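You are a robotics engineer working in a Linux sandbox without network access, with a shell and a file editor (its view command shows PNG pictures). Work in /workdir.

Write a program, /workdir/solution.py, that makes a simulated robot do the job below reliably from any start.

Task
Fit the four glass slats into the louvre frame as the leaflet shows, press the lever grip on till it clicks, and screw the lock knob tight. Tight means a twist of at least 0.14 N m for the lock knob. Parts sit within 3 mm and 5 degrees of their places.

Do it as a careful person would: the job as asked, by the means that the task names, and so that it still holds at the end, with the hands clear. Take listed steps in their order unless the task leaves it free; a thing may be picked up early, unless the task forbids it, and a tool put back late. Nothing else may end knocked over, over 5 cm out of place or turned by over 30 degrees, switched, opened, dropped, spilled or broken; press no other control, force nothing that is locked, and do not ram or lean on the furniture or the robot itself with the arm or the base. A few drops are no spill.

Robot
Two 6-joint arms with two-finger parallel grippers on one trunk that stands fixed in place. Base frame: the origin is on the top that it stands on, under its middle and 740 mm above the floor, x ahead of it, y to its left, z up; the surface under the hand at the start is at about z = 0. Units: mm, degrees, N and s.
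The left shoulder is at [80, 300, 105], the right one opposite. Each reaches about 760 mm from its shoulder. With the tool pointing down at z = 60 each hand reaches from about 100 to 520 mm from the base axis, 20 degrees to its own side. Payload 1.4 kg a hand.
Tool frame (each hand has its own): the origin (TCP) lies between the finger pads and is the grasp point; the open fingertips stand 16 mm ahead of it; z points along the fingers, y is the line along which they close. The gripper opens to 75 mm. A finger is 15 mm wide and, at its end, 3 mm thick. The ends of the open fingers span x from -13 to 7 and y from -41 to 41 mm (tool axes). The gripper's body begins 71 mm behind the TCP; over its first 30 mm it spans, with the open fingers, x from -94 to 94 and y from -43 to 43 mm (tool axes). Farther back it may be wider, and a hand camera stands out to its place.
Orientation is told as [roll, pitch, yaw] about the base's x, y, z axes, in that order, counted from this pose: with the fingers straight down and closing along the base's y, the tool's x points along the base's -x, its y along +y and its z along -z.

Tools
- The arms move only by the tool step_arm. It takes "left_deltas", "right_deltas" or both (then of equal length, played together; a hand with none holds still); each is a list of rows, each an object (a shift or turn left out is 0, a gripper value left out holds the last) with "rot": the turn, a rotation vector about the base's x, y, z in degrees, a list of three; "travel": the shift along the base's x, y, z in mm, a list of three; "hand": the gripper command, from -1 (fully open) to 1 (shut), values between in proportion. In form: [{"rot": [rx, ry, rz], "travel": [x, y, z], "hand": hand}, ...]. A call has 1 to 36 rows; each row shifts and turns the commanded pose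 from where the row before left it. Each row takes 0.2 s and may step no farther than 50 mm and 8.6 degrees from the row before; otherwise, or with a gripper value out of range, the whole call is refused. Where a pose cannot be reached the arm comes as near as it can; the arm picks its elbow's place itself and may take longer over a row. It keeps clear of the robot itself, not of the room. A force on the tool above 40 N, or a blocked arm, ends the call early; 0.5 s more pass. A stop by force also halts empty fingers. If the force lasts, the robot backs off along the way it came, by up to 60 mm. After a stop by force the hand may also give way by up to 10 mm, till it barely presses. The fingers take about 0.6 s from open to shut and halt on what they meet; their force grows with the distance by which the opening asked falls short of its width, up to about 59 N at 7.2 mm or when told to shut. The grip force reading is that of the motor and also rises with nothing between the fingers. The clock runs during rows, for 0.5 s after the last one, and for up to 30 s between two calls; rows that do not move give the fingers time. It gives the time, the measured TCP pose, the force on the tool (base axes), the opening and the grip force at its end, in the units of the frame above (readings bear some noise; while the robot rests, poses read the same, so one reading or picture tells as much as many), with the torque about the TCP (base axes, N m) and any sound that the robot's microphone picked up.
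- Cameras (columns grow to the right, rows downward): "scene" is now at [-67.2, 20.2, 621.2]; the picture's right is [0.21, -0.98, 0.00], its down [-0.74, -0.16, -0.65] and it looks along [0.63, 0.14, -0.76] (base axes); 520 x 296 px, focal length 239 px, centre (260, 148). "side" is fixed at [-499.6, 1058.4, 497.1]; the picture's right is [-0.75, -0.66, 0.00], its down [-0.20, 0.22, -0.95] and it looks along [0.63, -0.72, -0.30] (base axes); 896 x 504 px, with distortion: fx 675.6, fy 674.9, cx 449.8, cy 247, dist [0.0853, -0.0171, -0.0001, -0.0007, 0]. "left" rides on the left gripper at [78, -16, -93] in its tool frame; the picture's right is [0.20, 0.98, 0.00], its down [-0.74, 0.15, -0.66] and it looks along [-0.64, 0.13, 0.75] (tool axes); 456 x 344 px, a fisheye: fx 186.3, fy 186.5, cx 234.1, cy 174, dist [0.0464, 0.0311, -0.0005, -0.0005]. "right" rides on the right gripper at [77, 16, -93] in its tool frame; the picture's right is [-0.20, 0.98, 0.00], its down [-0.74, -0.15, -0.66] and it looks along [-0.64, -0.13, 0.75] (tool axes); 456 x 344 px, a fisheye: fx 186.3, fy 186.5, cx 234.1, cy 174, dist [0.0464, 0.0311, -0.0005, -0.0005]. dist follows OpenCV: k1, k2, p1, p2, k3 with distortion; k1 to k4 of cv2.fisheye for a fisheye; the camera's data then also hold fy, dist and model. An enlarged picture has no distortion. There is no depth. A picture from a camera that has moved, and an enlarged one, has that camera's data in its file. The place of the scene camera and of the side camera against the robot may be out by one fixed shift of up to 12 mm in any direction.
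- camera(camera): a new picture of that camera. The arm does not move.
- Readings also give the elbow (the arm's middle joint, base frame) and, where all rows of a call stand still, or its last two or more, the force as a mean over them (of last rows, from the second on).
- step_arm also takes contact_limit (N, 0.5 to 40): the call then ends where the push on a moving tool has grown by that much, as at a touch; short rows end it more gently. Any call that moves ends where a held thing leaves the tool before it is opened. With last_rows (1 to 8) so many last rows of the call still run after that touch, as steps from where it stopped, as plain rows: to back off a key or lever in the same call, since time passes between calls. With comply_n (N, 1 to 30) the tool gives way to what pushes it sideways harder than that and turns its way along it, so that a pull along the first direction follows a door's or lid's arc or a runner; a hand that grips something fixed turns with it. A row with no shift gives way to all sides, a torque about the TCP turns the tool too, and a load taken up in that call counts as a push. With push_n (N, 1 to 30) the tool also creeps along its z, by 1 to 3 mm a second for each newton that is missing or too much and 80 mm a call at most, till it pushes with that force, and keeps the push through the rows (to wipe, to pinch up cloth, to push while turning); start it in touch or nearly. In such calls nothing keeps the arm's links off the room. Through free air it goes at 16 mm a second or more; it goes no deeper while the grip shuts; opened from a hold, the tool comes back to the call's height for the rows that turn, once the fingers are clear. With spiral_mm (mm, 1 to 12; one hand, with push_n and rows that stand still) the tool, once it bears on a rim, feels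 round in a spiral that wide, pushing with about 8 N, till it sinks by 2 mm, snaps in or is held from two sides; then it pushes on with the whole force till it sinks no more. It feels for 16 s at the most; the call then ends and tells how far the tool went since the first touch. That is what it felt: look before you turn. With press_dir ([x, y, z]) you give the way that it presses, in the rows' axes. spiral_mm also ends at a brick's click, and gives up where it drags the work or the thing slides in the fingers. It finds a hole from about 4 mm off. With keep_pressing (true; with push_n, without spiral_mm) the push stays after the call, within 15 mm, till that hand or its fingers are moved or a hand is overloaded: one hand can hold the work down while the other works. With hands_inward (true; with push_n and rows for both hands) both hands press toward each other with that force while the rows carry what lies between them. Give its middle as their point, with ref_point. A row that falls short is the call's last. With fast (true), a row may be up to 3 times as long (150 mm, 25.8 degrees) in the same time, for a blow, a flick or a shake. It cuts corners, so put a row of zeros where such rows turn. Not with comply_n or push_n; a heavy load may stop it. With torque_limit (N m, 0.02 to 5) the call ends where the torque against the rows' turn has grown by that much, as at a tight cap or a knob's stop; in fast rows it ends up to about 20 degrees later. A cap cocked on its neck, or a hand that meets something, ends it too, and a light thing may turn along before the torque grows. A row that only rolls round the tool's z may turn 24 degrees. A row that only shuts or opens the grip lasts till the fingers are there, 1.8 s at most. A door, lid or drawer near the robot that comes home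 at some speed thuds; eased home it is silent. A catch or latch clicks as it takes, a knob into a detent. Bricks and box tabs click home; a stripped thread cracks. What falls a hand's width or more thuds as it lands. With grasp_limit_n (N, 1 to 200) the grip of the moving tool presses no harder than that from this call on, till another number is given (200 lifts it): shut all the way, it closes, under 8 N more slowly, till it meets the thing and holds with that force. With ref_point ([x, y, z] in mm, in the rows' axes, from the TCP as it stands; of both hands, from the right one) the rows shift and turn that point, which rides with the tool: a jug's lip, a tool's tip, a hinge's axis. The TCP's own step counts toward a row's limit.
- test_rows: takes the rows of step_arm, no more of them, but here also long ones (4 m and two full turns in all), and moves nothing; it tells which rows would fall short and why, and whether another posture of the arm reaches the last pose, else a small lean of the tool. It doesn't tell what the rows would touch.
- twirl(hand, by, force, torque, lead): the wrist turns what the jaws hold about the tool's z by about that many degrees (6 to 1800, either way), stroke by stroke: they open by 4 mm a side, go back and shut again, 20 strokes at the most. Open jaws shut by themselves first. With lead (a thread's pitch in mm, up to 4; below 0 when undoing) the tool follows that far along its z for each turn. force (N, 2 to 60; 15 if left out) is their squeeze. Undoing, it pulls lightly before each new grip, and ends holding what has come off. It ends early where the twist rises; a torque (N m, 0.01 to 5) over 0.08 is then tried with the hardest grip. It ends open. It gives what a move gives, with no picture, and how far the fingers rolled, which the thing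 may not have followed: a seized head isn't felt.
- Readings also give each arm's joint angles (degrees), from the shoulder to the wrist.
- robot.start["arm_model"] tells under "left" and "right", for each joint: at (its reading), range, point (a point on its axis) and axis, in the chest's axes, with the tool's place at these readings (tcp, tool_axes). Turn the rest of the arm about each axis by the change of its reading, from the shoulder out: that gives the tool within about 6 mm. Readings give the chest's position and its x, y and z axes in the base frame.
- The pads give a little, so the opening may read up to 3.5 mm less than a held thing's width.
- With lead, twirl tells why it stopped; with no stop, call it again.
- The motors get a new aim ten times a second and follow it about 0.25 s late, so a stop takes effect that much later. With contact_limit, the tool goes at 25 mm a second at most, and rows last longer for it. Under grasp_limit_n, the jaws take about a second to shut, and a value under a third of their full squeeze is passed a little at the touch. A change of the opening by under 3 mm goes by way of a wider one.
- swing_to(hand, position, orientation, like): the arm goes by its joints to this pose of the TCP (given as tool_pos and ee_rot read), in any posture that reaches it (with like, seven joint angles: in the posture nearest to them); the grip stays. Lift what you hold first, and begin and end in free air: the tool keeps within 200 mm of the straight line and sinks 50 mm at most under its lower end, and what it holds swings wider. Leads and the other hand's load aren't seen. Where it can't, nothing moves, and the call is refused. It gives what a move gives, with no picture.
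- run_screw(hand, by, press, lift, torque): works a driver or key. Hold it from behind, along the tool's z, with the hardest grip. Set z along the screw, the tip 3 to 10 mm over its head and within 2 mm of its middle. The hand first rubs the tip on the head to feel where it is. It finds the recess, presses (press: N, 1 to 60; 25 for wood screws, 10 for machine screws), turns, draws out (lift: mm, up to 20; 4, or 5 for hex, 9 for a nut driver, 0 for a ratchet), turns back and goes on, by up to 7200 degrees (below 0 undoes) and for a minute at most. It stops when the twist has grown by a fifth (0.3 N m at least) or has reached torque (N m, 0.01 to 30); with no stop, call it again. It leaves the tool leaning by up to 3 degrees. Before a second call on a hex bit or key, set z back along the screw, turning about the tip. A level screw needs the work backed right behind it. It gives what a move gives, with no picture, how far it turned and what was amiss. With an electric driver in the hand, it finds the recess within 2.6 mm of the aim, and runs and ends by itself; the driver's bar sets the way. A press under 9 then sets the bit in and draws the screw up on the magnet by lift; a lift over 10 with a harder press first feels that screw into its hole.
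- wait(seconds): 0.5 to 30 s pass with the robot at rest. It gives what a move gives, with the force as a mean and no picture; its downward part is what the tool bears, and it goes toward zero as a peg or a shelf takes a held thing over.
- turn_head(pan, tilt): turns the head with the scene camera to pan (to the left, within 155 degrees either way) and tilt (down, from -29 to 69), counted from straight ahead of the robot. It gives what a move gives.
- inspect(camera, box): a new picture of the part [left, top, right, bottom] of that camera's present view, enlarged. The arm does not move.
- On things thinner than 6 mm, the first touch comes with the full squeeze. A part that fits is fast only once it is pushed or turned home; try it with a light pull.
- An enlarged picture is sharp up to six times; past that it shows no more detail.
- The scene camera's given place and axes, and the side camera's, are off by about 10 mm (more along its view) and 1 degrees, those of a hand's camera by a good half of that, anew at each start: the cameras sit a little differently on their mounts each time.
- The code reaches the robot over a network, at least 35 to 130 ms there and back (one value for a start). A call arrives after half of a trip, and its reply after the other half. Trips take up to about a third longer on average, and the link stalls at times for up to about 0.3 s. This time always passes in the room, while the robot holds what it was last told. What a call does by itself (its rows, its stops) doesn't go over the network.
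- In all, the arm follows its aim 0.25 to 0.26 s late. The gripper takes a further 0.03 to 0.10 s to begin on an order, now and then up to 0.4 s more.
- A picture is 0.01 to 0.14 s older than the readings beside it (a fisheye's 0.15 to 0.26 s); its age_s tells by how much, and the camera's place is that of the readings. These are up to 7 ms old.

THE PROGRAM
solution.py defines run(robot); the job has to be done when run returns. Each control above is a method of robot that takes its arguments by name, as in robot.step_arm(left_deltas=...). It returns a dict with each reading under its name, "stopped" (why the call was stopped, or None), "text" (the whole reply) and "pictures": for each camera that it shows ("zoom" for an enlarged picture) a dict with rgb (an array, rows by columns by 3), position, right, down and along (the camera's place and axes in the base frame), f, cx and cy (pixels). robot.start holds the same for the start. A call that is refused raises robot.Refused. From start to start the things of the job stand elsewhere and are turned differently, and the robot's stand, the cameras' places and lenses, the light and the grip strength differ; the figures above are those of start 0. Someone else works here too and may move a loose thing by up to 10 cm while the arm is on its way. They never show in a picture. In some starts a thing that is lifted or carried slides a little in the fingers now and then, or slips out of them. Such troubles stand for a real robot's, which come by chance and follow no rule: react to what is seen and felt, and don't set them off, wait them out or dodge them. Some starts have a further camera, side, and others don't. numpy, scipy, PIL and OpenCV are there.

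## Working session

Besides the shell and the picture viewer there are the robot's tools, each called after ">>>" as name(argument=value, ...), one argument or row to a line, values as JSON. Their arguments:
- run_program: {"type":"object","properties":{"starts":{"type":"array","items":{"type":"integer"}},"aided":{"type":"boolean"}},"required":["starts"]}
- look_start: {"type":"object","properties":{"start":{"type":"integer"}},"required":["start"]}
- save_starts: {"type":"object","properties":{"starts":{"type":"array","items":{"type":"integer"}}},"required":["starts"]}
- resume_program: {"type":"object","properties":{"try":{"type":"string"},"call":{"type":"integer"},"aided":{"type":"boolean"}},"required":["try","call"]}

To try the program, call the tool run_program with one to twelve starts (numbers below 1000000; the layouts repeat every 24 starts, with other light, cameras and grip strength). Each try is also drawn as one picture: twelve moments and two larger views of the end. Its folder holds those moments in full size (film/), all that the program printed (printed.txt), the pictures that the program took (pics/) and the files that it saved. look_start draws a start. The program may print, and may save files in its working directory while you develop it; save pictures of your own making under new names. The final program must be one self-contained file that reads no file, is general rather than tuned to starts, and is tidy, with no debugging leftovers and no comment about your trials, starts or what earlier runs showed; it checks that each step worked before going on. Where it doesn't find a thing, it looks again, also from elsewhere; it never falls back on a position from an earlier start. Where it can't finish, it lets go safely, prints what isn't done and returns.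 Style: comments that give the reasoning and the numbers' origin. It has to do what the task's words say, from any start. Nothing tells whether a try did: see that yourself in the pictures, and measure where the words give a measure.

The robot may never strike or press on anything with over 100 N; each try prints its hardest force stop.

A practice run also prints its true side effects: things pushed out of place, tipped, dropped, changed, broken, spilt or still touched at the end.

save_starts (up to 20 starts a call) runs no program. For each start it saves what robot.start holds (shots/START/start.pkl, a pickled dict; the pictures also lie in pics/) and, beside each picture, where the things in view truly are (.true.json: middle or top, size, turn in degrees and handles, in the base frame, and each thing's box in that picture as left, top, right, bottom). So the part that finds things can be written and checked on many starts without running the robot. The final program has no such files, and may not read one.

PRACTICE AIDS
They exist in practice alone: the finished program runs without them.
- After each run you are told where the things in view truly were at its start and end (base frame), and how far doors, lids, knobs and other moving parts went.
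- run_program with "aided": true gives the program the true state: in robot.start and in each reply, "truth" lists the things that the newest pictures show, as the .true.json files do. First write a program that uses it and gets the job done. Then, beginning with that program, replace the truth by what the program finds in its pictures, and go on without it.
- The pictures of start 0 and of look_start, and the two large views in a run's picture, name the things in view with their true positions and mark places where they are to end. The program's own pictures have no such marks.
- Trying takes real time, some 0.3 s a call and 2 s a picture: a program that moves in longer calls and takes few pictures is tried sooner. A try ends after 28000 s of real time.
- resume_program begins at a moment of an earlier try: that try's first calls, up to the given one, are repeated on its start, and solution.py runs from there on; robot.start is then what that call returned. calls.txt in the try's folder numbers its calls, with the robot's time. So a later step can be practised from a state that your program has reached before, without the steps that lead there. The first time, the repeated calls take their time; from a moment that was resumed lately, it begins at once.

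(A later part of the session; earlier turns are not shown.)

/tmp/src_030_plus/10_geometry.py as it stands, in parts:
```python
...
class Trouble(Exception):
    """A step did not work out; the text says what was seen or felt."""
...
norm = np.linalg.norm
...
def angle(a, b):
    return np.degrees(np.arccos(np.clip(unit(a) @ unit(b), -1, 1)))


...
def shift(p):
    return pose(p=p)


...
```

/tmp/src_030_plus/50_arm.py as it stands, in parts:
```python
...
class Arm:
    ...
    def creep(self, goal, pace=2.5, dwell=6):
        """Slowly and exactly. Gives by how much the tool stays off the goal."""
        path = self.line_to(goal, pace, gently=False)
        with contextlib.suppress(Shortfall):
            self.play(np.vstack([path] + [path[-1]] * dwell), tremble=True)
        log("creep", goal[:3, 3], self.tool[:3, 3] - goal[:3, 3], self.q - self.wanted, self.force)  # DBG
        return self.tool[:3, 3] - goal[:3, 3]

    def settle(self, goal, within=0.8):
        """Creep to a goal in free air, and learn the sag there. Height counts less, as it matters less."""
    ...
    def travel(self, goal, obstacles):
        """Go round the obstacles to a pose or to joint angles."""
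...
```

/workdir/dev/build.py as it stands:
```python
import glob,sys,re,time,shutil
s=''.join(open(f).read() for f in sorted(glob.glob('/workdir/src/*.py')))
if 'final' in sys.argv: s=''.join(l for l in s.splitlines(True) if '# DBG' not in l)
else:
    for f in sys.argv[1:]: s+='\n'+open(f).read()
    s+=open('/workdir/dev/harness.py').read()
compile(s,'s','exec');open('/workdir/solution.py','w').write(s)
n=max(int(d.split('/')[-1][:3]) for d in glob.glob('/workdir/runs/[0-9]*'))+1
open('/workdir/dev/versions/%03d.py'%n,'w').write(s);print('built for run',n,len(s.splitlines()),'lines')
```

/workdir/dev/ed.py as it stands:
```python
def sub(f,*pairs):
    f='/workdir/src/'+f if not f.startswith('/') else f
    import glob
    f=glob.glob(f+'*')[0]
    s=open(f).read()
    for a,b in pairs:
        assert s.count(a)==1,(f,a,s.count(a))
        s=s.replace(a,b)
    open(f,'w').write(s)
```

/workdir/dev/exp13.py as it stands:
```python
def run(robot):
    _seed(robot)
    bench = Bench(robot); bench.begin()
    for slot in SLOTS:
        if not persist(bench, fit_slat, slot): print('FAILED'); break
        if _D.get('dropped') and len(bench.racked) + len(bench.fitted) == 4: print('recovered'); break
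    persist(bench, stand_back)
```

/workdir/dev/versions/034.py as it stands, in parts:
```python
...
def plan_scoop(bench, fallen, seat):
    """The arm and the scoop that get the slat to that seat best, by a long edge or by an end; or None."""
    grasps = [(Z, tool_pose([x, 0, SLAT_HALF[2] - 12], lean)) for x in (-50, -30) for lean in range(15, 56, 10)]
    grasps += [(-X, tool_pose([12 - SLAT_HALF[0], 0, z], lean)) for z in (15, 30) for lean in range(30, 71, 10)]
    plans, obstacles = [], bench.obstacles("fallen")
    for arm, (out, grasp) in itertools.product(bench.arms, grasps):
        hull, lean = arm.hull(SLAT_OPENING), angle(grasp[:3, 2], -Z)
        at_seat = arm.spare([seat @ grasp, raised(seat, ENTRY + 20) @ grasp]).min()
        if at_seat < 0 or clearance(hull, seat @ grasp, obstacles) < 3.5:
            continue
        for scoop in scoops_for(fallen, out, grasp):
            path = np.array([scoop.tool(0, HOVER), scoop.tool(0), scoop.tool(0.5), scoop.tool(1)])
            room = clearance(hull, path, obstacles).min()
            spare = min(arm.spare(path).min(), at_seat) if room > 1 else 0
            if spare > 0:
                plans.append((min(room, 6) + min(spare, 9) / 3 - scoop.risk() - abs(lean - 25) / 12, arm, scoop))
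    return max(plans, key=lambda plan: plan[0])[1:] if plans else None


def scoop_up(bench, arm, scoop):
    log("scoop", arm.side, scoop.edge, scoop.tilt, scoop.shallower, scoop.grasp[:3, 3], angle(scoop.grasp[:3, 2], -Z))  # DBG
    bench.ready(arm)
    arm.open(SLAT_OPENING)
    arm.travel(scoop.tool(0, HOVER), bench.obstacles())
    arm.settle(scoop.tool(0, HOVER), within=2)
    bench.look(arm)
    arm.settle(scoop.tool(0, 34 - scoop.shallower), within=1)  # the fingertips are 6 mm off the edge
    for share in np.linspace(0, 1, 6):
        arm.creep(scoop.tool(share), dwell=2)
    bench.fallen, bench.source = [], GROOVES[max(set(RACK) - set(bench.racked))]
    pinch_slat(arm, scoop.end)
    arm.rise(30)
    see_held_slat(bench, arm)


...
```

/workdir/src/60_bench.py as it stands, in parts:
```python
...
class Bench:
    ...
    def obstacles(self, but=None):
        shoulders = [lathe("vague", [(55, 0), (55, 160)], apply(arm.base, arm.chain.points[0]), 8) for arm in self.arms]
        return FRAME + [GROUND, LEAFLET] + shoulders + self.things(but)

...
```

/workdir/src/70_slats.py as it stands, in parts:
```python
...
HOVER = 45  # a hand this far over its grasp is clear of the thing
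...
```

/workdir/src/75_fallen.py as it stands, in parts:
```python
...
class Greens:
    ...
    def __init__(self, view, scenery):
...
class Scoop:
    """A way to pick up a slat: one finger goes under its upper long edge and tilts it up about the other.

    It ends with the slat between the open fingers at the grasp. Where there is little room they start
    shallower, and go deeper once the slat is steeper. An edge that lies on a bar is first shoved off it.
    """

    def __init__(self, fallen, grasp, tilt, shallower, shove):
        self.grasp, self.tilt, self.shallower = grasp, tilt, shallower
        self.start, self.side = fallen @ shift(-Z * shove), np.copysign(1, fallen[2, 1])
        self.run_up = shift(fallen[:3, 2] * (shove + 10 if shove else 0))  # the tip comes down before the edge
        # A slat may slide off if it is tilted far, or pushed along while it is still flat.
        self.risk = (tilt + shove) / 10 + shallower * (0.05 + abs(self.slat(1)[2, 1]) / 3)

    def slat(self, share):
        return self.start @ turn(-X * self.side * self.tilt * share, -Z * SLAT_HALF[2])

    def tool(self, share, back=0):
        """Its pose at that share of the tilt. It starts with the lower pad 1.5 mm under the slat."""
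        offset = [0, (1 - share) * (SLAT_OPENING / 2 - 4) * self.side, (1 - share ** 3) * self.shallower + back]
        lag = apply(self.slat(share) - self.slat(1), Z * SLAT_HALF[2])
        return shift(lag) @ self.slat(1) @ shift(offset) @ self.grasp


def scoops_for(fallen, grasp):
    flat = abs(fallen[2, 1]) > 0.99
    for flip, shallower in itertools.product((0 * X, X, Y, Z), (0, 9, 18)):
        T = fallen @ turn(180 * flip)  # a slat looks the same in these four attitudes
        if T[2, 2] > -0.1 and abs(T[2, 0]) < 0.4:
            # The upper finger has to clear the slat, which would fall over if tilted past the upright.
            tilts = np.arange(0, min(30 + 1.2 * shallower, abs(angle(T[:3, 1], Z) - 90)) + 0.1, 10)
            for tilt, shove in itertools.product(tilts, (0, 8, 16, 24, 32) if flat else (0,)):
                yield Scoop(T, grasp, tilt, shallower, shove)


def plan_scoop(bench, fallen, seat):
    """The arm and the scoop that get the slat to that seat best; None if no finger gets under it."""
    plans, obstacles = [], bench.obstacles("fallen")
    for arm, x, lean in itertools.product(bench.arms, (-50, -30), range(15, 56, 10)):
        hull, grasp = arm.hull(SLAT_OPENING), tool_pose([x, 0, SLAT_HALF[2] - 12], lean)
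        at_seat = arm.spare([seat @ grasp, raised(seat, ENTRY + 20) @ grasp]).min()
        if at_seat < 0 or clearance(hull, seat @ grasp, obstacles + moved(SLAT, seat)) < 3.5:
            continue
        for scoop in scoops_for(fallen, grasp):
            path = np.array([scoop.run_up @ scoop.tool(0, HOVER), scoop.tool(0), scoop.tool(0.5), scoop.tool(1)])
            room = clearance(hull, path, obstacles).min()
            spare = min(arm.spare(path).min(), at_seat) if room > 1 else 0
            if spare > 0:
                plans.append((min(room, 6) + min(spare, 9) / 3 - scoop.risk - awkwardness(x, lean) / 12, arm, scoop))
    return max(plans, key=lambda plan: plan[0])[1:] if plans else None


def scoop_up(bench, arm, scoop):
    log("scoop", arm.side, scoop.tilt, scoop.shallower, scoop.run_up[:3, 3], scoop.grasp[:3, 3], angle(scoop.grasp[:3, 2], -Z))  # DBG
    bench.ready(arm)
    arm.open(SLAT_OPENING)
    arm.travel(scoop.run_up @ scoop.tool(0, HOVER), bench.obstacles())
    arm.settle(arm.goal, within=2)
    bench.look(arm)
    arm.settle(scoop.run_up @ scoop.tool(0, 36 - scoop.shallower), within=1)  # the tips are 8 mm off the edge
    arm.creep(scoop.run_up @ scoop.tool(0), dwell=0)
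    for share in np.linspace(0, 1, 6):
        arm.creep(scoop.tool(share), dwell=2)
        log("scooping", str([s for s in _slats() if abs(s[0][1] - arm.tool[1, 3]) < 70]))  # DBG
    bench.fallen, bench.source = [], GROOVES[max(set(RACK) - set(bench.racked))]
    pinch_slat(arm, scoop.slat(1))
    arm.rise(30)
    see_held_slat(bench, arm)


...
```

```bash
cd /workdir && cat > /tmp/e.py <<'EOF'
import sys; sys.path.insert(0,'dev')
from ed import sub
sub('75',
('''    shallower, and go deeper once the slat is steeper. An edge that lies on a bar is first shoved off it.
''','''    shallower, and go deeper once the slat is steeper.
'''),
('''    def __init__(self, fallen, grasp, tilt, shallower, shove):
        self.grasp, self.tilt, self.shallower = grasp, tilt, shallower
        self.start, self.side = fallen @ shift(-Z * shove), np.copysign(1, fallen[2, 1])
        self.run_up = shift(fallen[:3, 2] * (shove + 10 if shove else 0))  # the tip comes down before the edge
''','''    def __init__(self, fallen, grasp, tilt, shallower):
        self.grasp, self.tilt, self.shallower = grasp, tilt, shallower
        self.start, self.side = fallen, np.copysign(1, fallen[2, 1])
'''),
('self.risk = (tilt + shove) / 10 +','self.risk = tilt / 10 +'),
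('''    flat = abs(fallen[2, 1]) > 0.99
''',''),
('''            tilts = np.arange(0, min(30 + 1.2 * shallower, abs(angle(T[:3, 1], Z) - 90)) + 0.1, 10)
            for tilt, shove in itertools.product(tilts, (0, 8, 16, 24, 32) if flat else (0,)):
                yield Scoop(T, grasp, tilt, shallower, shove)
''','''            for tilt in np.arange(0, min(30 + 1.2 * shallower, abs(angle(T[:3, 1], Z) - 90)) + 0.1, 10):
                yield Scoop(T, grasp, tilt, shallower)
'''),
('np.array([scoop.run_up @ scoop.tool(0, HOVER),','np.array([scoop.tool(0, HOVER),'),
('scoop.shallower, scoop.run_up[:3, 3], ','scoop.shallower, '),
('''    arm.travel(scoop.run_up @ scoop.tool(0, HOVER), bench.obstacles())
''','''    arm.travel(scoop.tool(0, HOVER), bench.obstacles())
'''),
('''    arm.settle(scoop.run_up @ scoop.tool(0, 36 - scoop.shallower), within=1)  # the tips are 8 mm off the edge
    arm.creep(scoop.run_up @ scoop.tool(0), dwell=0)
    for share in np.linspace(0, 1, 6):
        arm.creep(scoop.tool(share), dwell=2)
''','''    gap = 36 - scoop.shallower  # the tips are then 8 mm off the edge
    arm.settle(scoop.tool(0, gap), within=1)
    for goal in [scoop.tool(0, gap / 2)] + [scoop.tool(share) for share in np.linspace(0, 1, 6)]:
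        if norm(arm.creep(goal, dwell=2)) > 10:
            arm.creep(scoop.tool(0, HOVER), pace=4, dwell=0)
            raise Trouble("the finger does not get under the slat")
'''),
)
EOF
python3 /tmp/e.py && sed -n 55,135p src/75_fallen.py && grep -h -A14 ' scoop ' runs/031_*/log.txt runs/034_*/log.txt | grep creep | awk '{print}' | sed 's/  */ /g' | cut -c1-90 | head -70
```

```text
class Scoop:
    """A way to pick up a slat: one finger goes under its upper long edge and tilts it up about the other.

    It ends with the slat between the open fingers at the grasp. Where there is little room they start
    shallower, and go deeper once the slat is steeper.
    """

    def __init__(self, fallen, grasp, tilt, shallower):
        self.grasp, self.tilt, self.shallower = grasp, tilt, shallower
        self.start, self.side = fallen, np.copysign(1, fallen[2, 1])
        # A slat may slide off if it is tilted far, or pushed along while it is still flat.
        self.risk = tilt / 10 + shallower * (0.05 + abs(self.slat(1)[2, 1]) / 3)

    def slat(self, share):
        return self.start @ turn(-X * self.side * self.tilt * share, -Z * SLAT_HALF[2])

    def tool(self, share, back=0):
        """Its pose at that share of the tilt. It starts with the lower pad 1.5 mm under the slat."""
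        offset = [0, (1 - share) * (SLAT_OPENING / 2 - 4) * self.side, (1 - share ** 3) * self.shallower + back]
        lag = apply(self.slat(share) - self.slat(1), Z * SLAT_HALF[2])
        return shift(lag) @ self.slat(1) @ shift(offset) @ self.grasp


def scoops_for(fallen, grasp):
    for flip, shallower in itertools.product((0 * X, X, Y, Z), (0, 9, 18)):
        T = fallen @ turn(180 * flip)  # a slat looks the same in these four attitudes
        if T[2, 2] > -0.1 and abs(T[2, 0]) < 0.4:
            # The upper finger has to clear the slat, which would fall over if tilted past the upright.
            for tilt in np.arange(0, min(30 + 1.2 * shallower, abs(angle(T[:3, 1], Z) - 90)) + 0.1, 10):
                yield Scoop(T, grasp, tilt, shallower)


def plan_scoop(bench, fallen, seat):
    """The arm and the scoop that get the slat to that seat best; None if no finger gets under it."""
    plans, obstacles = [], bench.obstacles("fallen")
    for arm, x, lean in itertools.product(bench.arms, (-50, -30), range(15, 56, 10)):
        hull, grasp = arm.hull(SLAT_OPENING), tool_pose([x, 0, SLAT_HALF[2] - 12], lean)
        at_seat = arm.spare([seat @ grasp, raised(seat, ENTRY + 20) @ grasp]).min()
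        if at_seat < 0 or clearance(hull, seat @ grasp, obstacles + moved(SLAT, seat)) < 3.5:
            continue
        for scoop in scoops_for(fallen, grasp):
            path = np.array([scoop.tool(0, HOVER), scoop.tool(0), scoop.tool(0.5), scoop.tool(1)])
            room = clearance(hull, path, obstacles).min()
            spare = min(arm.spare(path).min(), at_seat) if room > 1 else 0
            if spare > 0:
                plans.append((min(room, 6) + min(spare, 9) / 3 - scoop.risk - awkwardness(x, lean) / 12, arm, scoop))
    return max(plans, key=lambda plan: plan[0])[1:] if plans else None


def scoop_up(bench, arm, scoop):
    log("scoop", arm.side, scoop.tilt, scoop.shallower, scoop.grasp[:3, 3], angle(scoop.grasp[:3, 2], -Z))  # DBG
    bench.ready(arm)
    arm.open(SLAT_OPENING)
    arm.travel(scoop.tool(0, HOVER), bench.obstacles())
    arm.settle(arm.goal, within=2)
    bench.look(arm)
    gap = 36 - scoop.shallower  # the tips are then 8 mm off the edge
    arm.settle(scoop.tool(0, gap), within=1)
    for goal in [scoop.tool(0, gap / 2)] + [scoop.tool(share) for share in np.linspace(0, 1, 6)]:
        if norm(arm.creep(goal, dwell=2)) > 10:
            arm.creep(scoop.tool(0, HOVER), pace=4, dwell=0)
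            raise Trouble("the finger does not get under the slat")
        log("scooping", str([s for s in _slats() if abs(s[0][1] - arm.tool[1, 3]) < 70]))  # DBG
    bench.fallen, bench.source = [], GROOVES[max(set(RACK) - set(bench.racked))]
    pinch_slat(arm, scoop.slat(1))
    arm.rise(30)
    see_held_slat(bench, arm)


def take_fallen(bench, slot):
    """Pick up a slat that has fallen, if it is found and a hand can get it to that slot."""
    bench.fallen = []
    T = find_fallen(bench)
    if T is None:
        return
    nearest = min(RACK + SLOTS, key=lambda y: abs(y - T[1, 3]))
    if norm(T[:2, 3] - [0, nearest]) < 6 and abs(T[1, 1]) > 0.99:  # it has dropped into a place made for it
        return bench.note_slat(nearest)
    bench.fallen = moved(SLAT, T)
114 287s f62 creep [ -8.47 -197.95 156.82] [-0.9 -0.64 -1.29] [ 0.09 -0.46 0.97 -0.62 0.12
116 292s f64 creep [ -8.58 -198.66 129.83] [-0.4 -0.83 -0.87] [ 0.03 -0.23 0.52 -0.28 0.17
118 295s f65 creep [ -8.59 -198.71 127.83] [0.5 0.16 2.1 ] [-0.03 -0.04 -0.39 0.24 0.03 -0
119 298s f65 creep [ -8.66 -199.13 111.83] [-0.31 0.09 -0.32] [0.09 0.02 0.05 0.02 0.14 0.
120 300s f65 creep [ -8.67 -203.8 110.51] [-0.33 2.68 -2.44] [ 0.24 0.31 0.13 -0.48 -0.03 
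121 302s f65 creep [ -8.68 -208.62 108.73] [-0.25 2.82 -1.19] [ 0.14 -0.1 0.45 -0.88 -0.32
122 304s f65 creep [ -8.69 -213.56 106.47] [-0.38 3.5 -0.66] [ 0.29 0.25 -0.17 -0.31 -0.15
123 306s f65 creep [ -8.7 -218.57 103.73] [ 0.24 2.08 -0.87] [ 0.14 0.25 -0.13 -0.24 -0.05
124 308s f65 creep [ -8.72 -223.63 100.5 ] [0.59 3.02 1.88] [ 0.19 -0.52 0.4 -0.99 -0.06 0
126 311s f65 creep [ -8.72 -223.63 130.5 ] [3.53 2.66 2.43] [-0.02 -0.21 -0.07 -1. 0.25 0.
65 168s f44 creep [ 10.25 -198.06 149.51] [ 0.11 0.02 -0.42] [-0.06 0.1 -0.03 0.03 -0.08 0
67 172s f45 creep [ 10.2 -198.62 122.52] [ 1.66 -0.59 2.12] [-0.13 -0.02 -0.37 -0.02 -0.04
69 175s f46 creep [ 10.19 -198.66 120.52] [ 0.8 -0.02 1.46] [-0.12 -0.12 -0.15 -0.02 -0.08
70 178s f46 creep [ 10.16 -198.99 104.52] [0.69 0.94 0.54] [-0.14 -0.17 0.11 -0.12 0.09 -0
71 180s f46 creep [ 10.14 -206.29 105.83] [-0.41 4.26 -1.54] [-0.15 -0.13 0.44 0.22 0.67 -
72 182s f46 creep [ 10.11 -214.06 106.14] [-0.43 5.66 -0.61] [-0.3 -0.19 0.26 0.61 0.62 -0
73 185s f46 creep [ 10.08 -222.19 105.42] [-0.39 3.86 -0.46] [-0.07 -0.11 0.18 0.45 0.67 -
74 187s f46 creep [ 10.05 -230.57 103.63] [-1.6 3.64 -0.57] [ 0.02 -0.39 0.54 0.27 0.52 -0
75 189s f46 creep [ 10.02 -239.08 100.75] [-1.68 4.48 3.8 ] [-0.09 -0.85 0.16 0.8 0.4 -0.3
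77 193s f46 creep [ 10.02 -239.08 130.75] [ 1.94 -0.54 0.19] [-0.06 0.25 -0.3 -0.12 0.19 -
143 356s f72 creep [ -23.02 -283.03 170.34] [-0.73 0.01 -1.06] [ 0.08 -0.09 0.29 -0.12 -0.
145 360s f73 creep [ -19.78 -283.03 143.54] [0.74 0.6 0.11] [ 0.01 0.2 -0.2 -0.01 -0.08 -0
147 364s f74 creep [ -19.54 -283.03 141.55] [-0.28 0.36 0.14] [ 0.13 -0.13 0.11 -0.1 0.05 
148 366s f74 creep [ -17.62 -283.03 125.67] [-0.02 0.37 -0.33] [ 0.14 0.27 -0.23 0.23 0.14
149 368s f74 creep [ -17.2 -285.03 122.1 ] [0.42 0.83 1.14] [ 0.21 0.16 -0.39 0.26 0.23 0.
150 370s f74 creep [ -16.78 -287.03 118.52] [-0.16 0.08 0.62] [ 0.08 -0.09 -0.05 0.09 0.18
151 372s f74 creep [ -16.36 -289.03 114.94] [-0.3 -0.45 1.43] [-0.01 -0.16 -0.18 0.31 0.14
152 373s f74 creep [ -15.94 -291.03 111.37] [0.46 0.03 0.03] [ 0. 0.17 -0.17 0.09 0.07 0.0
153 375s f74 creep [ -15.52 -293.03 107.79] [-0.18 0.52 0.06] [ 0.16 0.01 -0.02 0.04 0.17 
155 379s f74 creep [ -15.52 -293.03 137.79] [ 1.65 1.39 -2.12] [ 0.23 0.23 0.38 -0.84 0.23
60 145s f37 creep [ -4.98 -194.56 153.59] [-0.47 0.85 -1.08] [ 0.22 -0.15 0.47 -0.49 0.18 
62 150s f38 creep [ -4.88 -196.4 126.65] [ 0.39 0.81 -0.84] [ 0.06 0.06 0.14 -0.31 0.07 0.
64 153s f39 creep [ -4.87 -196.54 124.65] [ 0.32 0.36 -0.71] [ 0. -0.15 0.38 -0.51 0. -0.0
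65 156s f39 creep [ -4.81 -197.63 108.69] [-0.73 0.91 -1.16] [ 0.24 -0.06 0.36 -0.4 0.12 0
66 158s f39 creep [ -4.82 -202.36 107.57] [ 0.81 3.04 -0.32] [ 0.2 0.37 -0.34 -0.26 -0.05 
67 160s f39 creep [ -4.82 -207.25 105.99] [1.06 4.12 0.58] [ 0.29 -0.04 0.02 -0.84 -0.02 0
68 162s f39 creep [ -4.83 -212.27 103.94] [1.45 4.14 0.33] [ 0.23 -0.01 0.05 -0.94 -0.05 0
69 164s f39 creep [ -4.84 -217.4 101.41] [1.79 3.85 0.76] [ 0.2 -0.38 0.45 -1.39 -0.01 0.2
70 166s f39 creep [ -4.84 -222.59 98.4 ] [1.92 6.75 3.9 ] [ 0.33 -0.4 -0.24 -1.13 -0.43 0.
72 169s f39 creep [ -4.84 -222.59 128.4 ] [ 2.29 1. -0.46] [-0.01 -0.11 0.37 -0.96 0.29 -0
58 144s f36 creep [ -28.44 -310.75 171.33] [ 0.46 -0.9 -1.18] [-0.05 0.05 0.13 -0.07 0.22 
60 148s f38 creep [ -28.11 -298.41 147.32] [ 0.19 -0.19 -0.49] [ 0.02 -0.02 0.12 -0.14 0.1
62 151s f39 creep [ -28.08 -297.49 145.54] [-0.3 0.11 0.17] [ 0.17 -0.09 0. 0.03 0.24 0.02
63 154s f39 creep [ -27.89 -290.17 131.32] [0.98 0.18 4.24] [-0.19 -0.45 -0.31 0.05 -0.22 
64 156s f39 creep [ -27.85 -290.31 127.2 ] [0.72 4.35 8.02] [ 0.1 -0.49 -0.7 -0.23 -0.93 0
65 157s f39 creep [ -27.8 -290.44 123.08] [ 0.78 4.58 11.94] [ 0.12 -1.02 -0.95 -0.02 -0.9
66 159s f39 creep [ -27.76 -290.57 118.97] [ 0.79 5.76 16.1 ] [ 0.05 -1.55 -1.09 -0.13 -1.
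67 161s f39 creep [ -27.72 -290.7 114.85] [ 1.1 8.73 19.68] [ 0.13 -1.64 -1.42 -0.36 -2.05
68 163s f39 creep [ -27.68 -290.84 110.74] [ 0.63 9.4 23.7 ] [ 0.18 -2.11 -1.78 0.03 -2.25
70 166s f39 creep [ -27.68 -290.84 140.74] [ 1.37 -3. -13.46] [ 0.45 0.7 1.89 -1.76 1.89 -
90 230s f53 creep [ 8.19 -190.16 152.46] [-0.67 -0.87 0.36] [ 0.18 0.13 -0.25 0.23 0.02 0.
92 234s f54 creep [ 8.13 -194.64 125.83] [-1.42 -1.03 1.44] [ 0.28 -0.39 0.19 -0.15 0.04 0
94 238s f55 creep [ 8.13 -194.97 123.86] [-0.04 -1.15 0.65] [ 0.13 0.02 -0.12 -0.06 0.01 0
95 241s f55 creep [ 8.13 -194.97 123.86] [-0.97 -0.32 -0.18] [ 0.14 -0.13 0.19 -0.09 0. 0.
96 244s f55 creep [ 8.13 -194.97 123.86] [-0.28 0.15 0.65] [-0.03 0.04 -0.23 0.32 -0.09 0.
97 246s f55 creep [ 8.09 -197.63 108.08] [-0.85 0.06 0.01] [ 0.08 0.05 -0.11 0.28 -0.03 -0
98 248s f55 creep [ 8.06 -202.44 107.43] [0.1 3.02 0.41] [-0.22 -0.14 -0.03 0.52 0.23 -0.1
99 250s f55 creep [ 8.03 -207.47 106.34] [-0.42 4.75 0.01] [-0.14 -0.18 0.01 0.86 0.68 -0.
100 252s f55 creep [ 8. -212.67 104.8 ] [-0.96 4.85 0.15] [-0.03 -0.23 0.02 0.99 0.81 -0.0
101 254s f55 creep [ 7.96 -218.02 102.79] [-1.37 3.63 0.47] [ 0.04 -0.07 -0.25 1.14 0.56 -
102 256s f55 creep [ 7.93 -223.49 100.3 ] [-1.91 4.19 2.47] [ 0.15 -0.5 -0.14 1.22 0.8 -0.
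321 899s f138 creep [ 6.69 -319.23 85.8 ] [ 2.15 -0.38 -0.19] [ 0.2 0.03 0.14 -0.78 0.44 0
322 902s f138 creep [ 6.69 -319.23 85.8 ] [ 0.58 -0.81 -0.88] [ 0.02 -0.02 0.18 -0.32 0.4 
324 907s f139 creep [ 6.37 -305.76 62.4 ] [0.52 0.64 0.46] [ 0.24 -0.15 0.08 -0.28 0.18 0.
326 910s f140 creep [ 6.34 -304.76 60.66] [ 0.65 0.79 -0.59] [ 0.31 0.1 0.14 -0.47 0.23 0.
327 913s f140 creep [ 6.34 -304.76 60.66] [ 0.12 -0.4 -0.53] [-0.01 0.11 0. -0.02 0.14 0.0
328 916s f140 creep [ 6.15 -296.78 46.79] [ 1.85 -1.23 2.04] [-0.37 0.02 -0.38 0.13 -0.18 
329 919s f140 creep [ 6.37 -294.51 63.46] [-0.56 -2.84 -2.25] [-0.51 0.09 0.23 0.11 0.17 -
330 922s f140 creep [ 6.59 -287.95 79.22] [ 1.7 -1.71 -0.45] [-0.3 0.53 -0.32 0.05 0.14 -0
331 925s f140 creep [ 6.77 -277.41 93.19] [ 0.4 -2.07 -1.79] [-0.6 0.14 0.31 -0.3 -0.38 -0
```

```bash
cd /workdir && python3 - <<'EOF'
import sys; sys.path.insert(0,'dev')
from ed import sub
sub('75',('''        if norm(arm.creep(goal, dwell=2)) > 10:
''','''        if norm(arm.creep(goal, dwell=2)) > 12:  # a slat's weight holds the soft wrist back by less
'''))
EOF
python3 dev/build.py dev/drop.py dev/exp13.py
```

```text
built for run 36 2033 lines
```

>>> run_program(
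  starts=[168,169,172,173,174,175,177,178,179,181,182,183],
  aided=true,
)

```text
start 168: the program ran to its end; ended at 399 s after 156 calls; force stops 0; side effects: none; picture: runs/036_start168/film.png
truly, at the start (base frame, mm): glass slat middle [365.0, -60.0, 62.0], turned -90.0 degrees; glass slat middle [365.0, -103.0, 62.0], turned -90.0 degrees; glass slat middle [365.0, -146.0, 62.0], turned -90.0 degrees; glass slat middle [365.0, -189.0, 62.0], turned -90.0 degrees; lever grip middle [250.0, 520.0, 10.0], turned 179.0 degrees; lock knob middle [318.0, 512.0, 13.0], turned -46.0 degrees; louvre frame middle [365.0, 190.0, 68.0], turned -90.0 degrees; louvre work board middle [385.0, 140.0, 17.0], turned -90.0 degrees; louvre leaflet middle [679.0, 128.0, 133.0], turned -92.0 degrees; tambi press work board middle [425.0, 520.0, -235.0], turned 0.0 degrees
truly, at the end (base frame, mm): glass slat middle [366.0, 323.0, 72.0], turned -90.0 degrees; glass slat middle [364.0, 234.0, 72.0], turned -90.0 degrees; glass slat middle [366.0, 146.0, 72.0], turned -90.0 degrees; glass slat middle [365.0, -189.0, 62.0], turned -90.0 degrees; lever grip middle [250.0, 520.0, 10.0], turned 179.0 degrees; lock knob middle [318.0, 512.0, 13.0], turned -46.0 degrees; louvre frame middle [365.0, 190.0, 68.0], turned -90.0 degrees
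Trouble: dropped on purpose
recovered

start 169: the program ran to its end; ended at 960 s after 375 calls; force stops 0; side effects: none; picture: runs/036_start169/film.png
truly, at the start (base frame, mm): glass slat middle [365.0, -60.0, 62.0], turned -90.0 degrees; glass slat middle [365.0, -103.0, 62.0], turned -90.0 degrees; glass slat middle [365.0, -146.0, 62.0], turned -90.0 degrees; glass slat middle [365.0, -189.0, 62.0], turned -90.0 degrees; lever grip middle [381.0, 444.0, 32.0], turned -115.0 degrees; lock knob middle [437.0, 516.0, 13.0], turned -179.0 degrees; louvre frame middle [365.0, 190.0, 68.0], turned -90.0 degrees; louvre work board middle [385.0, 140.0, 17.0], turned -90.0 degrees
truly, at the end (base frame, mm): glass slat middle [376.0, 96.0, 65.0], turned -176.0 degrees; glass slat middle [353.0, -103.0, 74.0], turned -90.0 degrees; glass slat middle [365.0, 323.0, 72.0], turned -90.0 degrees; glass slat middle [364.0, 235.0, 72.0], turned -90.0 degrees; lever grip middle [381.0, 444.0, 32.0], turned -115.0 degrees; lock knob middle [437.0, 516.0, 13.0], turned -179.0 degrees; louvre frame middle [365.0, 190.0, 68.0], turned -90.0 degrees
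Trouble: dropped on purpose
Trouble: the left arm stopped in row 1 (left hand): the held thing left the tool; the commanded pose is now the measured one
Trouble: no slat is in the rack, or lies where it can be picked up
Trouble: no slat is in the rack, or lies where it can be picked up
Trouble: no slat is in the rack, or lies where it can be picked up
Trouble: no slat is in the rack, or lies where it can be picked up
Trouble: no slat is in the rack, or lies where it can be picked up
Trouble: no slat is in the rack, or lies where it can be picked up
FAILED

start 172: the program ran to its end; ended at 516 s after 208 calls; force stops 0; side effects: none; picture: runs/036_start172/film.png
truly, at the start (base frame, mm): glass slat middle [315.0, 40.0, 62.0], turned -90.0 degrees; glass slat middle [315.0, -3.0, 62.0], turned -90.0 degrees; glass slat middle [315.0, -46.0, 62.0], turned -90.0 degrees; glass slat middle [315.0, -89.0, 62.0], turned -90.0 degrees; lever grip middle [195.0, 564.0, 32.0], turned 35.0 degrees; lock knob middle [338.0, 521.0, 21.0], turned -21.0 degrees; louvre frame middle [315.0, 290.0, 68.0], turned -90.0 degrees; louvre work board middle [335.0, 240.0, 17.0], turned -90.0 degrees; louvre leaflet middle [625.0, 259.0, 133.0], turned -89.0 degrees
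truly, at the end (base frame, mm): glass slat middle [315.0, 423.0, 72.0], turned -90.0 degrees; glass slat middle [315.0, -3.0, 62.0], turned -90.0 degrees; glass slat middle [315.0, -46.0, 62.0], turned -90.0 degrees; glass slat middle [315.0, -89.0, 62.0], turned -90.0 degrees; lever grip middle [195.0, 564.0, 32.0], turned 35.0 degrees; lock knob middle [338.0, 521.0, 21.0], turned -21.0 degrees; louvre frame middle [315.0, 290.0, 68.0], turned -90.0 degrees; louvre work board middle [335.0, 240.0, 17.0], turned -90.0 degrees
Trouble: dropped on purpose
Trouble: the right camera does not recognise the frame
Trouble: the right camera does not recognise the frame
Trouble: the left arm has no clear way
Trouble: the slat is not seen in the fingers
Trouble: the slat is not seen in the fingers
recovered

start 173: the program ran to its end; ended at 494 s after 194 calls; force stops 0; side effects: none; picture: runs/036_start173/film.png
truly, at the start (base frame, mm): glass slat middle [365.0, -160.0, 62.0], turned -90.0 degrees; glass slat middle [365.0, -203.0, 62.0], turned -90.0 degrees; glass slat middle [365.0, -246.0, 62.0], turned -90.0 degrees; glass slat middle [365.0, -290.0, 62.0], turned -90.0 degrees; lever grip middle [338.0, 415.0, 20.0], turned 159.0 degrees; lock knob middle [277.0, 427.0, 9.0], turned 122.0 degrees; louvre work board middle [385.0, 40.0, 17.0], turned -90.0 degrees; louvre frame middle [365.0, 90.0, 68.0], turned -90.0 degrees; louvre leaflet middle [675.0, 64.0, 133.0], turned -91.0 degrees
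truly, at the end (base frame, mm): glass slat middle [365.0, 224.0, 72.0], turned -90.0 degrees; glass slat middle [366.0, 134.0, 72.0], turned -90.0 degrees; glass slat middle [366.0, 45.0, 72.0], turned -90.0 degrees; glass slat middle [366.0, -44.0, 72.0], turned -90.0 degrees; lever grip middle [338.0, 415.0, 20.0], turned 159.0 degrees; lock knob middle [277.0, 427.0, 9.0], turned 122.0 degrees
Trouble: dropped on purpose
recovered

start 174: the program ran to its end; ended at 544 s after 221 calls; force stops 0; side effects: none; picture: runs/036_start174/film.png
truly, at the start (base frame, mm): glass slat middle [315.0, -110.0, 62.0], turned -90.0 degrees; glass slat middle [315.0, -153.0, 62.0], turned -90.0 degrees; glass slat middle [315.0, -196.0, 62.0], turned -90.0 degrees; glass slat middle [315.0, -239.0, 62.0], turned -90.0 degrees; lever grip middle [225.0, 477.0, 20.0], turned -4.0 degrees; lock knob middle [363.0, 493.0, 9.0], turned -56.0 degrees; louvre frame middle [315.0, 140.0, 68.0], turned -90.0 degrees; louvre leaflet middle [635.0, 117.0, 133.0], turned -90.0 degrees; louvre work board middle [335.0, 90.0, 17.0], turned -90.0 degrees
truly, at the end (base frame, mm): glass slat middle [324.0, -118.0, 37.0], turned -77.0 degrees; glass slat middle [315.0, 274.0, 72.0], turned -90.0 degrees; glass slat middle [315.0, -196.0, 62.0], turned -90.0 degrees; glass slat middle [315.0, -239.0, 62.0], turned -90.0 degrees; lever grip middle [225.0, 477.0, 20.0], turned -4.0 degrees; lock knob middle [363.0, 493.0, 9.0], turned -56.0 degrees; louvre frame middle [315.0, 140.0, 68.0], turned -90.0 degrees
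Trouble: dropped on purpose
Trouble: the left arm stopped in row 9 (left hand): the held thing left the tool; the commanded pose is now the measured one
Trouble: no arm reaches both the slat and its channels
Trouble: no arm reaches both the slat and its channels
Trouble: no arm reaches both the slat and its channels
Trouble: no arm reaches both the slat and its channels
Trouble: no arm reaches both the slat and its channels
FAILED

start 175: the program ran to its end; ended at 510 s after 194 calls; force stops 0; side effects: none; picture: runs/036_start175/film.png
truly, at the start (base frame, mm): glass slat middle [315.0, -60.0, 62.0], turned -90.0 degrees; glass slat middle [315.0, -103.0, 62.0], turned -90.0 degrees; glass slat middle [315.0, -146.0, 62.0], turned -90.0 degrees; glass slat middle [315.0, -189.0, 62.0], turned -90.0 degrees; lever grip middle [398.0, 520.0, 10.0], turned -178.0 degrees; lock knob middle [424.0, 443.0, 21.0], turned -136.0 degrees; louvre frame middle [315.0, 190.0, 68.0], turned -90.0 degrees; louvre work board middle [335.0, 140.0, 17.0], turned -90.0 degrees; louvre leaflet middle [632.0, 114.0, 133.0], turned -90.0 degrees
truly, at the end (base frame, mm): glass slat middle [316.0, -26.0, 66.0], turned -90.0 degrees; glass slat middle [315.0, -103.0, 62.0], turned -90.0 degrees; glass slat middle [315.0, -146.0, 62.0], turned -90.0 degrees; glass slat middle [315.0, -189.0, 62.0], turned -90.0 degrees; lever grip middle [398.0, 520.0, 10.0], turned -178.0 degrees; lock knob middle [424.0, 443.0, 21.0], turned -136.0 degrees; louvre frame middle [315.0, 190.0, 68.0], turned -90.0 degrees
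Trouble: dropped on purpose
Trouble: the right camera does not recognise the frame
Trouble: the right camera does not recognise the frame
Trouble: the right camera does not recognise the frame
Trouble: the right camera does not recognise the frame
Trouble: the right camera does not recognise the frame
FAILED

start 177: the program ran to its end; ended at 312 s after 122 calls; force stops 0; side effects: none; picture: runs/036_start177/film.png
truly, at the start (base frame, mm): glass slat middle [315.0, -10.0, 62.0], turned -90.0 degrees; glass slat middle [315.0, -53.0, 62.0], turned -90.0 degrees; glass slat middle [315.0, -96.0, 62.0], turned -90.0 degrees; glass slat middle [315.0, -139.0, 62.0], turned -90.0 degrees; lever grip middle [401.0, 575.0, 20.0], turned -35.0 degrees; lock knob middle [245.0, 525.0, 21.0], turned -103.0 degrees; louvre frame middle [315.0, 240.0, 68.0], turned -90.0 degrees; louvre work board middle [335.0, 190.0, 17.0], turned -90.0 degrees; louvre leaflet middle [626.0, 157.0, 133.0], turned -90.0 degrees
truly, at the end (base frame, mm): glass slat middle [315.0, 373.0, 72.0], turned -90.0 degrees; glass slat middle [316.0, 284.0, 72.0], turned -90.0 degrees; glass slat middle [315.0, -96.0, 62.0], turned -90.0 degrees; glass slat middle [315.0, -139.0, 62.0], turned -90.0 degrees; lever grip middle [401.0, 575.0, 20.0], turned -35.0 degrees; lock knob middle [245.0, 525.0, 21.0], turned -103.0 degrees; louvre frame middle [315.0, 240.0, 68.0], turned -90.0 degrees; louvre work board middle [335.0, 190.0, 17.0], turned -90.0 degrees
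Trouble: dropped on purpose
recovered

start 178: the program ran to its end; ended at 903 s after 340 calls; force stops 0; side effects: none; picture: runs/036_start178/film.png
truly, at the start (base frame, mm): glass slat middle [365.0, 40.0, 62.0], turned -90.0 degrees; glass slat middle [365.0, -3.0, 62.0], turned -90.0 degrees; glass slat middle [365.0, -46.0, 62.0], turned -90.0 degrees; glass slat middle [365.0, -89.0, 62.0], turned -90.0 degrees; lever grip middle [276.0, 622.0, 20.0], turned -42.0 degrees; lock knob middle [363.0, 635.0, 9.0], turned 121.0 degrees; louvre frame middle [365.0, 290.0, 68.0], turned -90.0 degrees; louvre work board middle [385.0, 240.0, 17.0], turned -90.0 degrees; louvre leaflet middle [677.0, 210.0, 133.0], turned -92.0 degrees
truly, at the end (base frame, mm): glass slat middle [366.0, 423.0, 72.0], turned -90.0 degrees; glass slat middle [368.0, 42.0, 37.0], turned 97.0 degrees; glass slat middle [365.0, 335.0, 72.0], turned -90.0 degrees; glass slat middle [365.0, 245.0, 72.0], turned -90.0 degrees; lever grip middle [276.0, 622.0, 20.0], turned -42.0 degrees; lock knob middle [363.0, 635.0, 9.0], turned 121.0 degrees; louvre frame middle [365.0, 290.0, 68.0], turned -90.0 degrees; louvre work board middle [385.0, 240.0, 17.0], turned -90.0 degrees
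Trouble: dropped on purpose
Trouble: no slat is in the rack, or lies where it can be picked up
Trouble: no slat is in the rack, or lies where it can be picked up
Trouble: no slat is in the rack, or lies where it can be picked up
Trouble: no slat is in the rack, or lies where it can be picked up
Trouble: the right camera does not recognise the frame
Trouble: no slat is in the rack, or lies where it can be picked up
FAILED

start 179: the program ran to its end; ended at 834 s after 344 calls; force stops 0; side effects: none; picture: runs/036_start179/film.png
truly, at the start (base frame, mm): glass slat middle [315.0, -160.0, 62.0], turned -90.0 degrees; glass slat middle [315.0, -203.0, 62.0], turned -90.0 degrees; glass slat middle [314.0, -246.0, 62.0], turned -90.0 degrees; glass slat middle [315.0, -291.0, 62.0], turned -90.0 degrees; lever grip middle [405.0, 418.0, 20.0], turned -179.0 degrees; lock knob middle [195.0, 355.0, 21.0], turned -49.0 degrees; louvre frame middle [315.0, 90.0, 68.0], turned -90.0 degrees; louvre work board middle [335.0, 40.0, 17.0], turned -90.0 degrees; louvre leaflet middle [615.0, 40.0, 133.0], turned -90.0 degrees
truly, at the end (base frame, mm): glass slat middle [313.0, 223.0, 72.0], turned -90.0 degrees; glass slat middle [314.0, 134.0, 72.0], turned -90.0 degrees; glass slat middle [339.0, -36.0, 68.0], turned -178.0 degrees; glass slat middle [316.0, 45.0, 72.0], turned -90.0 degrees; lever grip middle [405.0, 418.0, 20.0], turned -179.0 degrees; lock knob middle [195.0, 355.0, 21.0], turned -49.0 degrees
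Trouble: dropped on purpose
Trouble: no slat is in the rack, or lies where it can be picked up
Trouble: no slat is in the rack, or lies where it can be picked up
Trouble: no slat is in the rack, or lies where it can be picked up
Trouble: no slat is in the rack, or lies where it can be picked up
Trouble: no slat is in the rack, or lies where it can be picked up
Trouble: no slat is in the rack, or lies where it can be picked up
FAILED

start 181: the program ran to its end; ended at 533 s after 229 calls; force stops 0; side effects: none; picture: runs/036_start181/film.png
truly, at the start (base frame, mm): glass slat middle [365.0, -110.0, 62.0], turned -90.0 degrees; glass slat middle [365.0, -153.0, 62.0], turned -90.0 degrees; glass slat middle [365.0, -196.0, 62.0], turned -90.0 degrees; glass slat middle [365.0, -239.0, 62.0], turned -90.0 degrees; lever grip middle [375.0, 431.0, 32.0], turned 16.0 degrees; lock knob middle [427.0, 468.0, 9.0], turned 74.0 degrees; stove work board middle [425.0, -290.0, -239.0], turned 0.0 degrees; louvre frame middle [365.0, 140.0, 68.0], turned -90.0 degrees; louvre work board middle [385.0, 90.0, 17.0], turned -90.0 degrees
truly, at the end (base frame, mm): glass slat middle [364.0, 273.0, 72.0], turned -90.0 degrees; glass slat middle [366.0, 184.0, 72.0], turned -90.0 degrees; glass slat middle [366.0, 96.0, 72.0], turned -90.0 degrees; glass slat middle [381.0, -144.0, 37.0], turned 123.0 degrees; lever grip middle [375.0, 431.0, 32.0], turned 16.0 degrees; lock knob middle [427.0, 468.0, 9.0], turned 74.0 degrees
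Trouble: dropped on purpose
Trouble: no slat is in the rack, or lies where it can be picked up
Trouble: no slat is in the rack, or lies where it can be picked up
Trouble: no slat is in the rack, or lies where it can be picked up
Trouble: no slat is in the rack, or lies where it can be picked up
Trouble: no slat is in the rack, or lies where it can be picked up
FAILED

start 182: the program ran to its end; ended at 459 s after 180 calls; force stops 0; side effects: none; picture: runs/036_start182/film.png
truly, at the start (base frame, mm): glass slat middle [365.0, -160.0, 62.0], turned -90.0 degrees; glass slat middle [365.0, -203.0, 62.0], turned -90.0 degrees; glass slat middle [365.0, -246.0, 62.0], turned -90.0 degrees; glass slat middle [365.0, -290.0, 62.0], turned -90.0 degrees; lever grip middle [325.0, 325.0, 32.0], turned -33.0 degrees; lock knob middle [428.0, 444.0, 9.0], turned -34.0 degrees; louvre frame middle [365.0, 90.0, 68.0], turned -90.0 degrees; louvre work board middle [385.0, 40.0, 17.0], turned -90.0 degrees; louvre leaflet middle [676.0, 38.0, 133.0], turned -90.0 degrees; stove work board middle [425.0, -340.0, -239.0], turned 0.0 degrees
truly, at the end (base frame, mm): glass slat middle [364.0, 223.0, 72.0], turned -90.0 degrees; glass slat middle [365.0, 134.0, 72.0], turned -90.0 degrees; glass slat middle [364.0, 45.0, 72.0], turned -90.0 degrees; glass slat middle [365.0, -44.0, 72.0], turned -90.0 degrees; lever grip middle [325.0, 325.0, 32.0], turned -33.0 degrees; lock knob middle [428.0, 444.0, 9.0], turned -34.0 degrees
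Trouble: dropped on purpose
recovered

start 183: the program ran to its end; ended at 796 s after 301 calls; force stops 0; side effects: none; picture: runs/036_start183/film.png
truly, at the start (base frame, mm): glass slat middle [365.0, -60.0, 62.0], turned -90.0 degrees; glass slat middle [365.0, -103.0, 62.0], turned -90.0 degrees; glass slat middle [365.0, -146.0, 62.0], turned -90.0 degrees; glass slat middle [365.0, -189.0, 62.0], turned -90.0 degrees; lever grip middle [333.0, 445.0, 32.0], turned -125.0 degrees; lock knob middle [399.0, 548.0, 9.0], turned 23.0 degrees; louvre frame middle [365.0, 190.0, 68.0], turned -90.0 degrees; tambi press work board middle [425.0, 520.0, -235.0], turned 0.0 degrees; louvre work board middle [385.0, 140.0, 17.0], turned -90.0 degrees
truly, at the end (base frame, mm): glass slat middle [365.0, 323.0, 72.0], turned -90.0 degrees; glass slat middle [364.0, 235.0, 72.0], turned -90.0 degrees; glass slat middle [364.0, 145.0, 72.0], turned -90.0 degrees; glass slat middle [382.0, -62.0, 37.0], turned -79.0 degrees; lever grip middle [333.0, 445.0, 32.0], turned -125.0 degrees; lock knob middle [399.0, 548.0, 9.0], turned 23.0 degrees; louvre frame middle [365.0, 190.0, 68.0], turned -90.0 degrees
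Trouble: dropped on purpose
Trouble: the fingers have not shut on the slat
Trouble: no slat is in the rack, or lies where it can be picked up
Trouble: no slat is in the rack, or lies where it can be picked up
Trouble: no slat is in the rack, or lies where it can be picked up
Trouble: no slat is in the rack, or lies where it can be picked up
FAILED
```

```bash
cd /workdir && for s in 169 174 183; do echo == $s; dev/g 036_start$s 'DROP\|fallen\|scoop\|TROUBLE\|width' 24 170; done
```

```text
== 169
27 width 4.6 59.10
31 DROP 0 235.1 [23.3 -67.0 235.2]
31 TROUBLE fit_slat Trouble('dropped on purpose')
58 fallen -250 1566.8 [10.9 -93.5 63.8] [10.1 -93.3 63.1] [-0.5 -0.0 0.8] 0.9 264 ERR [-1.8 0.7 -1.9]
68 width 4.6 59.50
73 TROUBLE fit_slat Trouble('the left arm stopped in row 1 (left hand): the held thing left the tool; the commanded pose is now the measured one')
115 fallen -250 1556.6 [11.6 -95.2 66.7] [11.7 -94.7 66.2] [0.5 0.0 -0.8] 0.9 268 ERR [-0.2 -0.7 1.2]
131 width 4.6 58.80
168 fallen -250 1562.8 [10.3 -94.9 65.2] [9.6 -95.1 64.9] [0.5 0.0 -0.8] 0.8 225 ERR [-1.3 -1.1 -0. ]
183 width 4.6 59.10
226 fallen -250 1524.9 [8.8 -96.8 65.5] [9.9 -96.3 65.1] [0.5 0.0 -0.8] 0.7 208 ERR [-1. -2.4 0.1]
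226 TROUBLE fit_slat Trouble('no slat is in the rack, or lies where it can be picked up')
246 fallen -250 1554.5 [9.3 -96.3 66.2] [9.6 -95.4 65.1] [0.5 0.0 -0.8] 0.9 252 ERR [-1.3 -1.4 0.2]
246 TROUBLE fit_slat Trouble('no slat is in the rack, or lies where it can be picked up')
288 fallen -250 1530.5 [9.9 -95.7 66.6] [11.0 -94.7 65.7] [-0.5 -0.0 0.8] 0.9 253 ERR [0. -0.7 0.8]
288 TROUBLE fit_slat Trouble('no slat is in the rack, or lies where it can be picked up')
308 fallen -250 1572.4 [10.5 -95.5 66.8] [10.8 -94.7 65.5] [0.5 0.0 -0.8] 0.9 258 ERR [-0.1 -0.7 0.6]
308 TROUBLE fit_slat Trouble('no slat is in the rack, or lies where it can be picked up')
350 fallen -250 1534.2 [11.4 -95.2 67.2] [11.8 -94.3 66.3] [0.5 0.0 -0.8] 0.9 243 ERR [0.9 -0.4 1.4]
350 TROUBLE fit_slat Trouble('no slat is in the rack, or lies where it can be picked up')
370 fallen -250 1553.8 [11.1 -95.2 67.5] [11.3 -94.7 66.3] [0.5 0.0 -0.8] 0.9 253 ERR [0.4 -0.7 1.4]
370 TROUBLE fit_slat Trouble('no slat is in the rack, or lies where it can be picked up')
== 174
24 width 4.8 60.20
28 DROP 0 111.1 [20.1 -168.9 204.5]
28 TROUBLE fit_slat Trouble('dropped on purpose')
57 fallen -250 755.5 [27.5 -204.1 57.7] [25.7 -204.8 57.9] [0. 0.9 -0.3 ] 0.9 176 ERR [-0.3 0.2 -3. ]
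67 width 4.8 59.40
102 fallen -250 779.1 [25.7 -203.9 58.9] [24.9 -204.1 58.6] [0. 0.9 -0.2] 0.9 248 ERR [-1.1 0.9 -2.4]
102 scoop left 10.0 9 [-50. 0. 38.] 55.00
112 scooping [(array([26., -205., 61.]), 16, -90.0)]
113 scooping [(array([26., -205., 61.]), 16, -90.0)]
114 scooping [(array([26., -205., 61.]), 16, -90.0)]
115 scooping [(array([26., -205., 61.]), 16, -90.0)]
116 scooping [(array([26., -205., 61.]), 16, -90.0)]
117 scooping [(array([26., -205., 61.]), 16, -90.0)]
118 scooping [(array([26., -205., 61.]), 16, -90.0)]
119 width 4.6 59.60
123 TROUBLE fit_slat Trouble('the left arm stopped in row 9 (left hand): the held thing left the tool; the commanded pose is now the measured one')
138 fallen -250 1214.3 [9.4 -257.7 40.1] [9.8 -257.7 36.4] [0.0 0.0 1. ] 1.0 201 ERR [0.8 0.3 -0.6]
138 TROUBLE fit_slat Trouble('no arm reaches both the slat and its channels')
165 fallen -250 1205.6 [7.2 -257.1 40. ] [9.1 -257.5 37.0] [0. 0.0 1. ] 0.9 198 ERR [0.1 0.5 0. ]
165 TROUBLE fit_slat Trouble('no arm reaches both the slat and its channels')
177 fallen -250 1200.0 [8.8 -257.5 39.8] [9.8 -257.6 36.4] [-0.0 -0.0 -1. ] 0.9 197 ERR [0.8 0.4 -0.5]
177 TROUBLE fit_slat Trouble('no arm reaches both the slat and its channels')
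204 fallen -250 1202.3 [8.2 -258.1 41.0] [9.3 -257.6 37.1] [0.0 0.0 1. ] 0.9 197 ERR [0.3 0.3 0.2]
204 TROUBLE fit_slat Trouble('no arm reaches both the slat and its channels')
== 183
27 width 4.8 56.50
55 width 4.8 56.80
84 width 4.8 57.00
141 width 4.8 57.10
145 DROP 3 221.7 [-24.8 -177.4 245.2]
145 TROUBLE fit_slat Trouble('dropped on purpose')
163 fallen -250 1531.5 [16.9 -256.8 39.0] [16.6 -256.5 36.5] [-0. 0. 1.] 1.0 265 ERR [-0.3 -0.5 -0.5]
163 scoop right 50.0 18 [-30. 0. 38.] 45.00
173 scooping [(array([17., -256., 37.]), 90, -77.0)]
174 scooping [(array([17., -256., 37.]), 90, -77.0)]
175 scooping [(array([17., -255., 37.]), 86, -90.0)]
176 scooping [(array([17., -252., 37.]), 90, -79.0)]
177 scooping [(array([17., -252., 37.]), 90, -79.0)]
178 scooping [(array([17., -252., 37.]), 90, -79.0)]
179 scooping [(array([17., -252., 37.]), 90, -79.0)]
180 width 0.0 41.10
180 TROUBLE fit_slat Trouble('the fingers have not shut on the slat')
220 fallen -250 1511.4 [15.4 -252.4 38.6] [16.2 -252.7 36.4] [-0. -0.0 -1. ] 1.0 265 ERR [-0.7 -0.7 -0.5]
220 TROUBLE fit_slat Trouble('no slat is in the rack, or lies where it can be picked up')
238 fallen -250 1531.4 [16.7 -252.6 38.9] [16.6 -252.6 36.4] [-0. -0. -1.] 0.9 267 ERR [-0.4 -0.7 -0.6]
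238 TROUBLE fit_slat Trouble('no slat is in the rack, or lies where it can be picked up')
278 fallen -250 1527.8 [16.8 -252.9 39.0] [16.5 -252.9 36.4] [-0. 0. 1.] 1.0 263 ERR [-0.4 -0.9 -0.5]
278 TROUBLE fit_slat Trouble('no slat is in the rack, or lies where it can be picked up')
296 fallen -250 1519.1 [16.8 -252.7 38.2] [16.8 -252.7 36.3] [0. 0. 1.] 0.9 262 ERR [-0.1 -0.8 -0.6]
```

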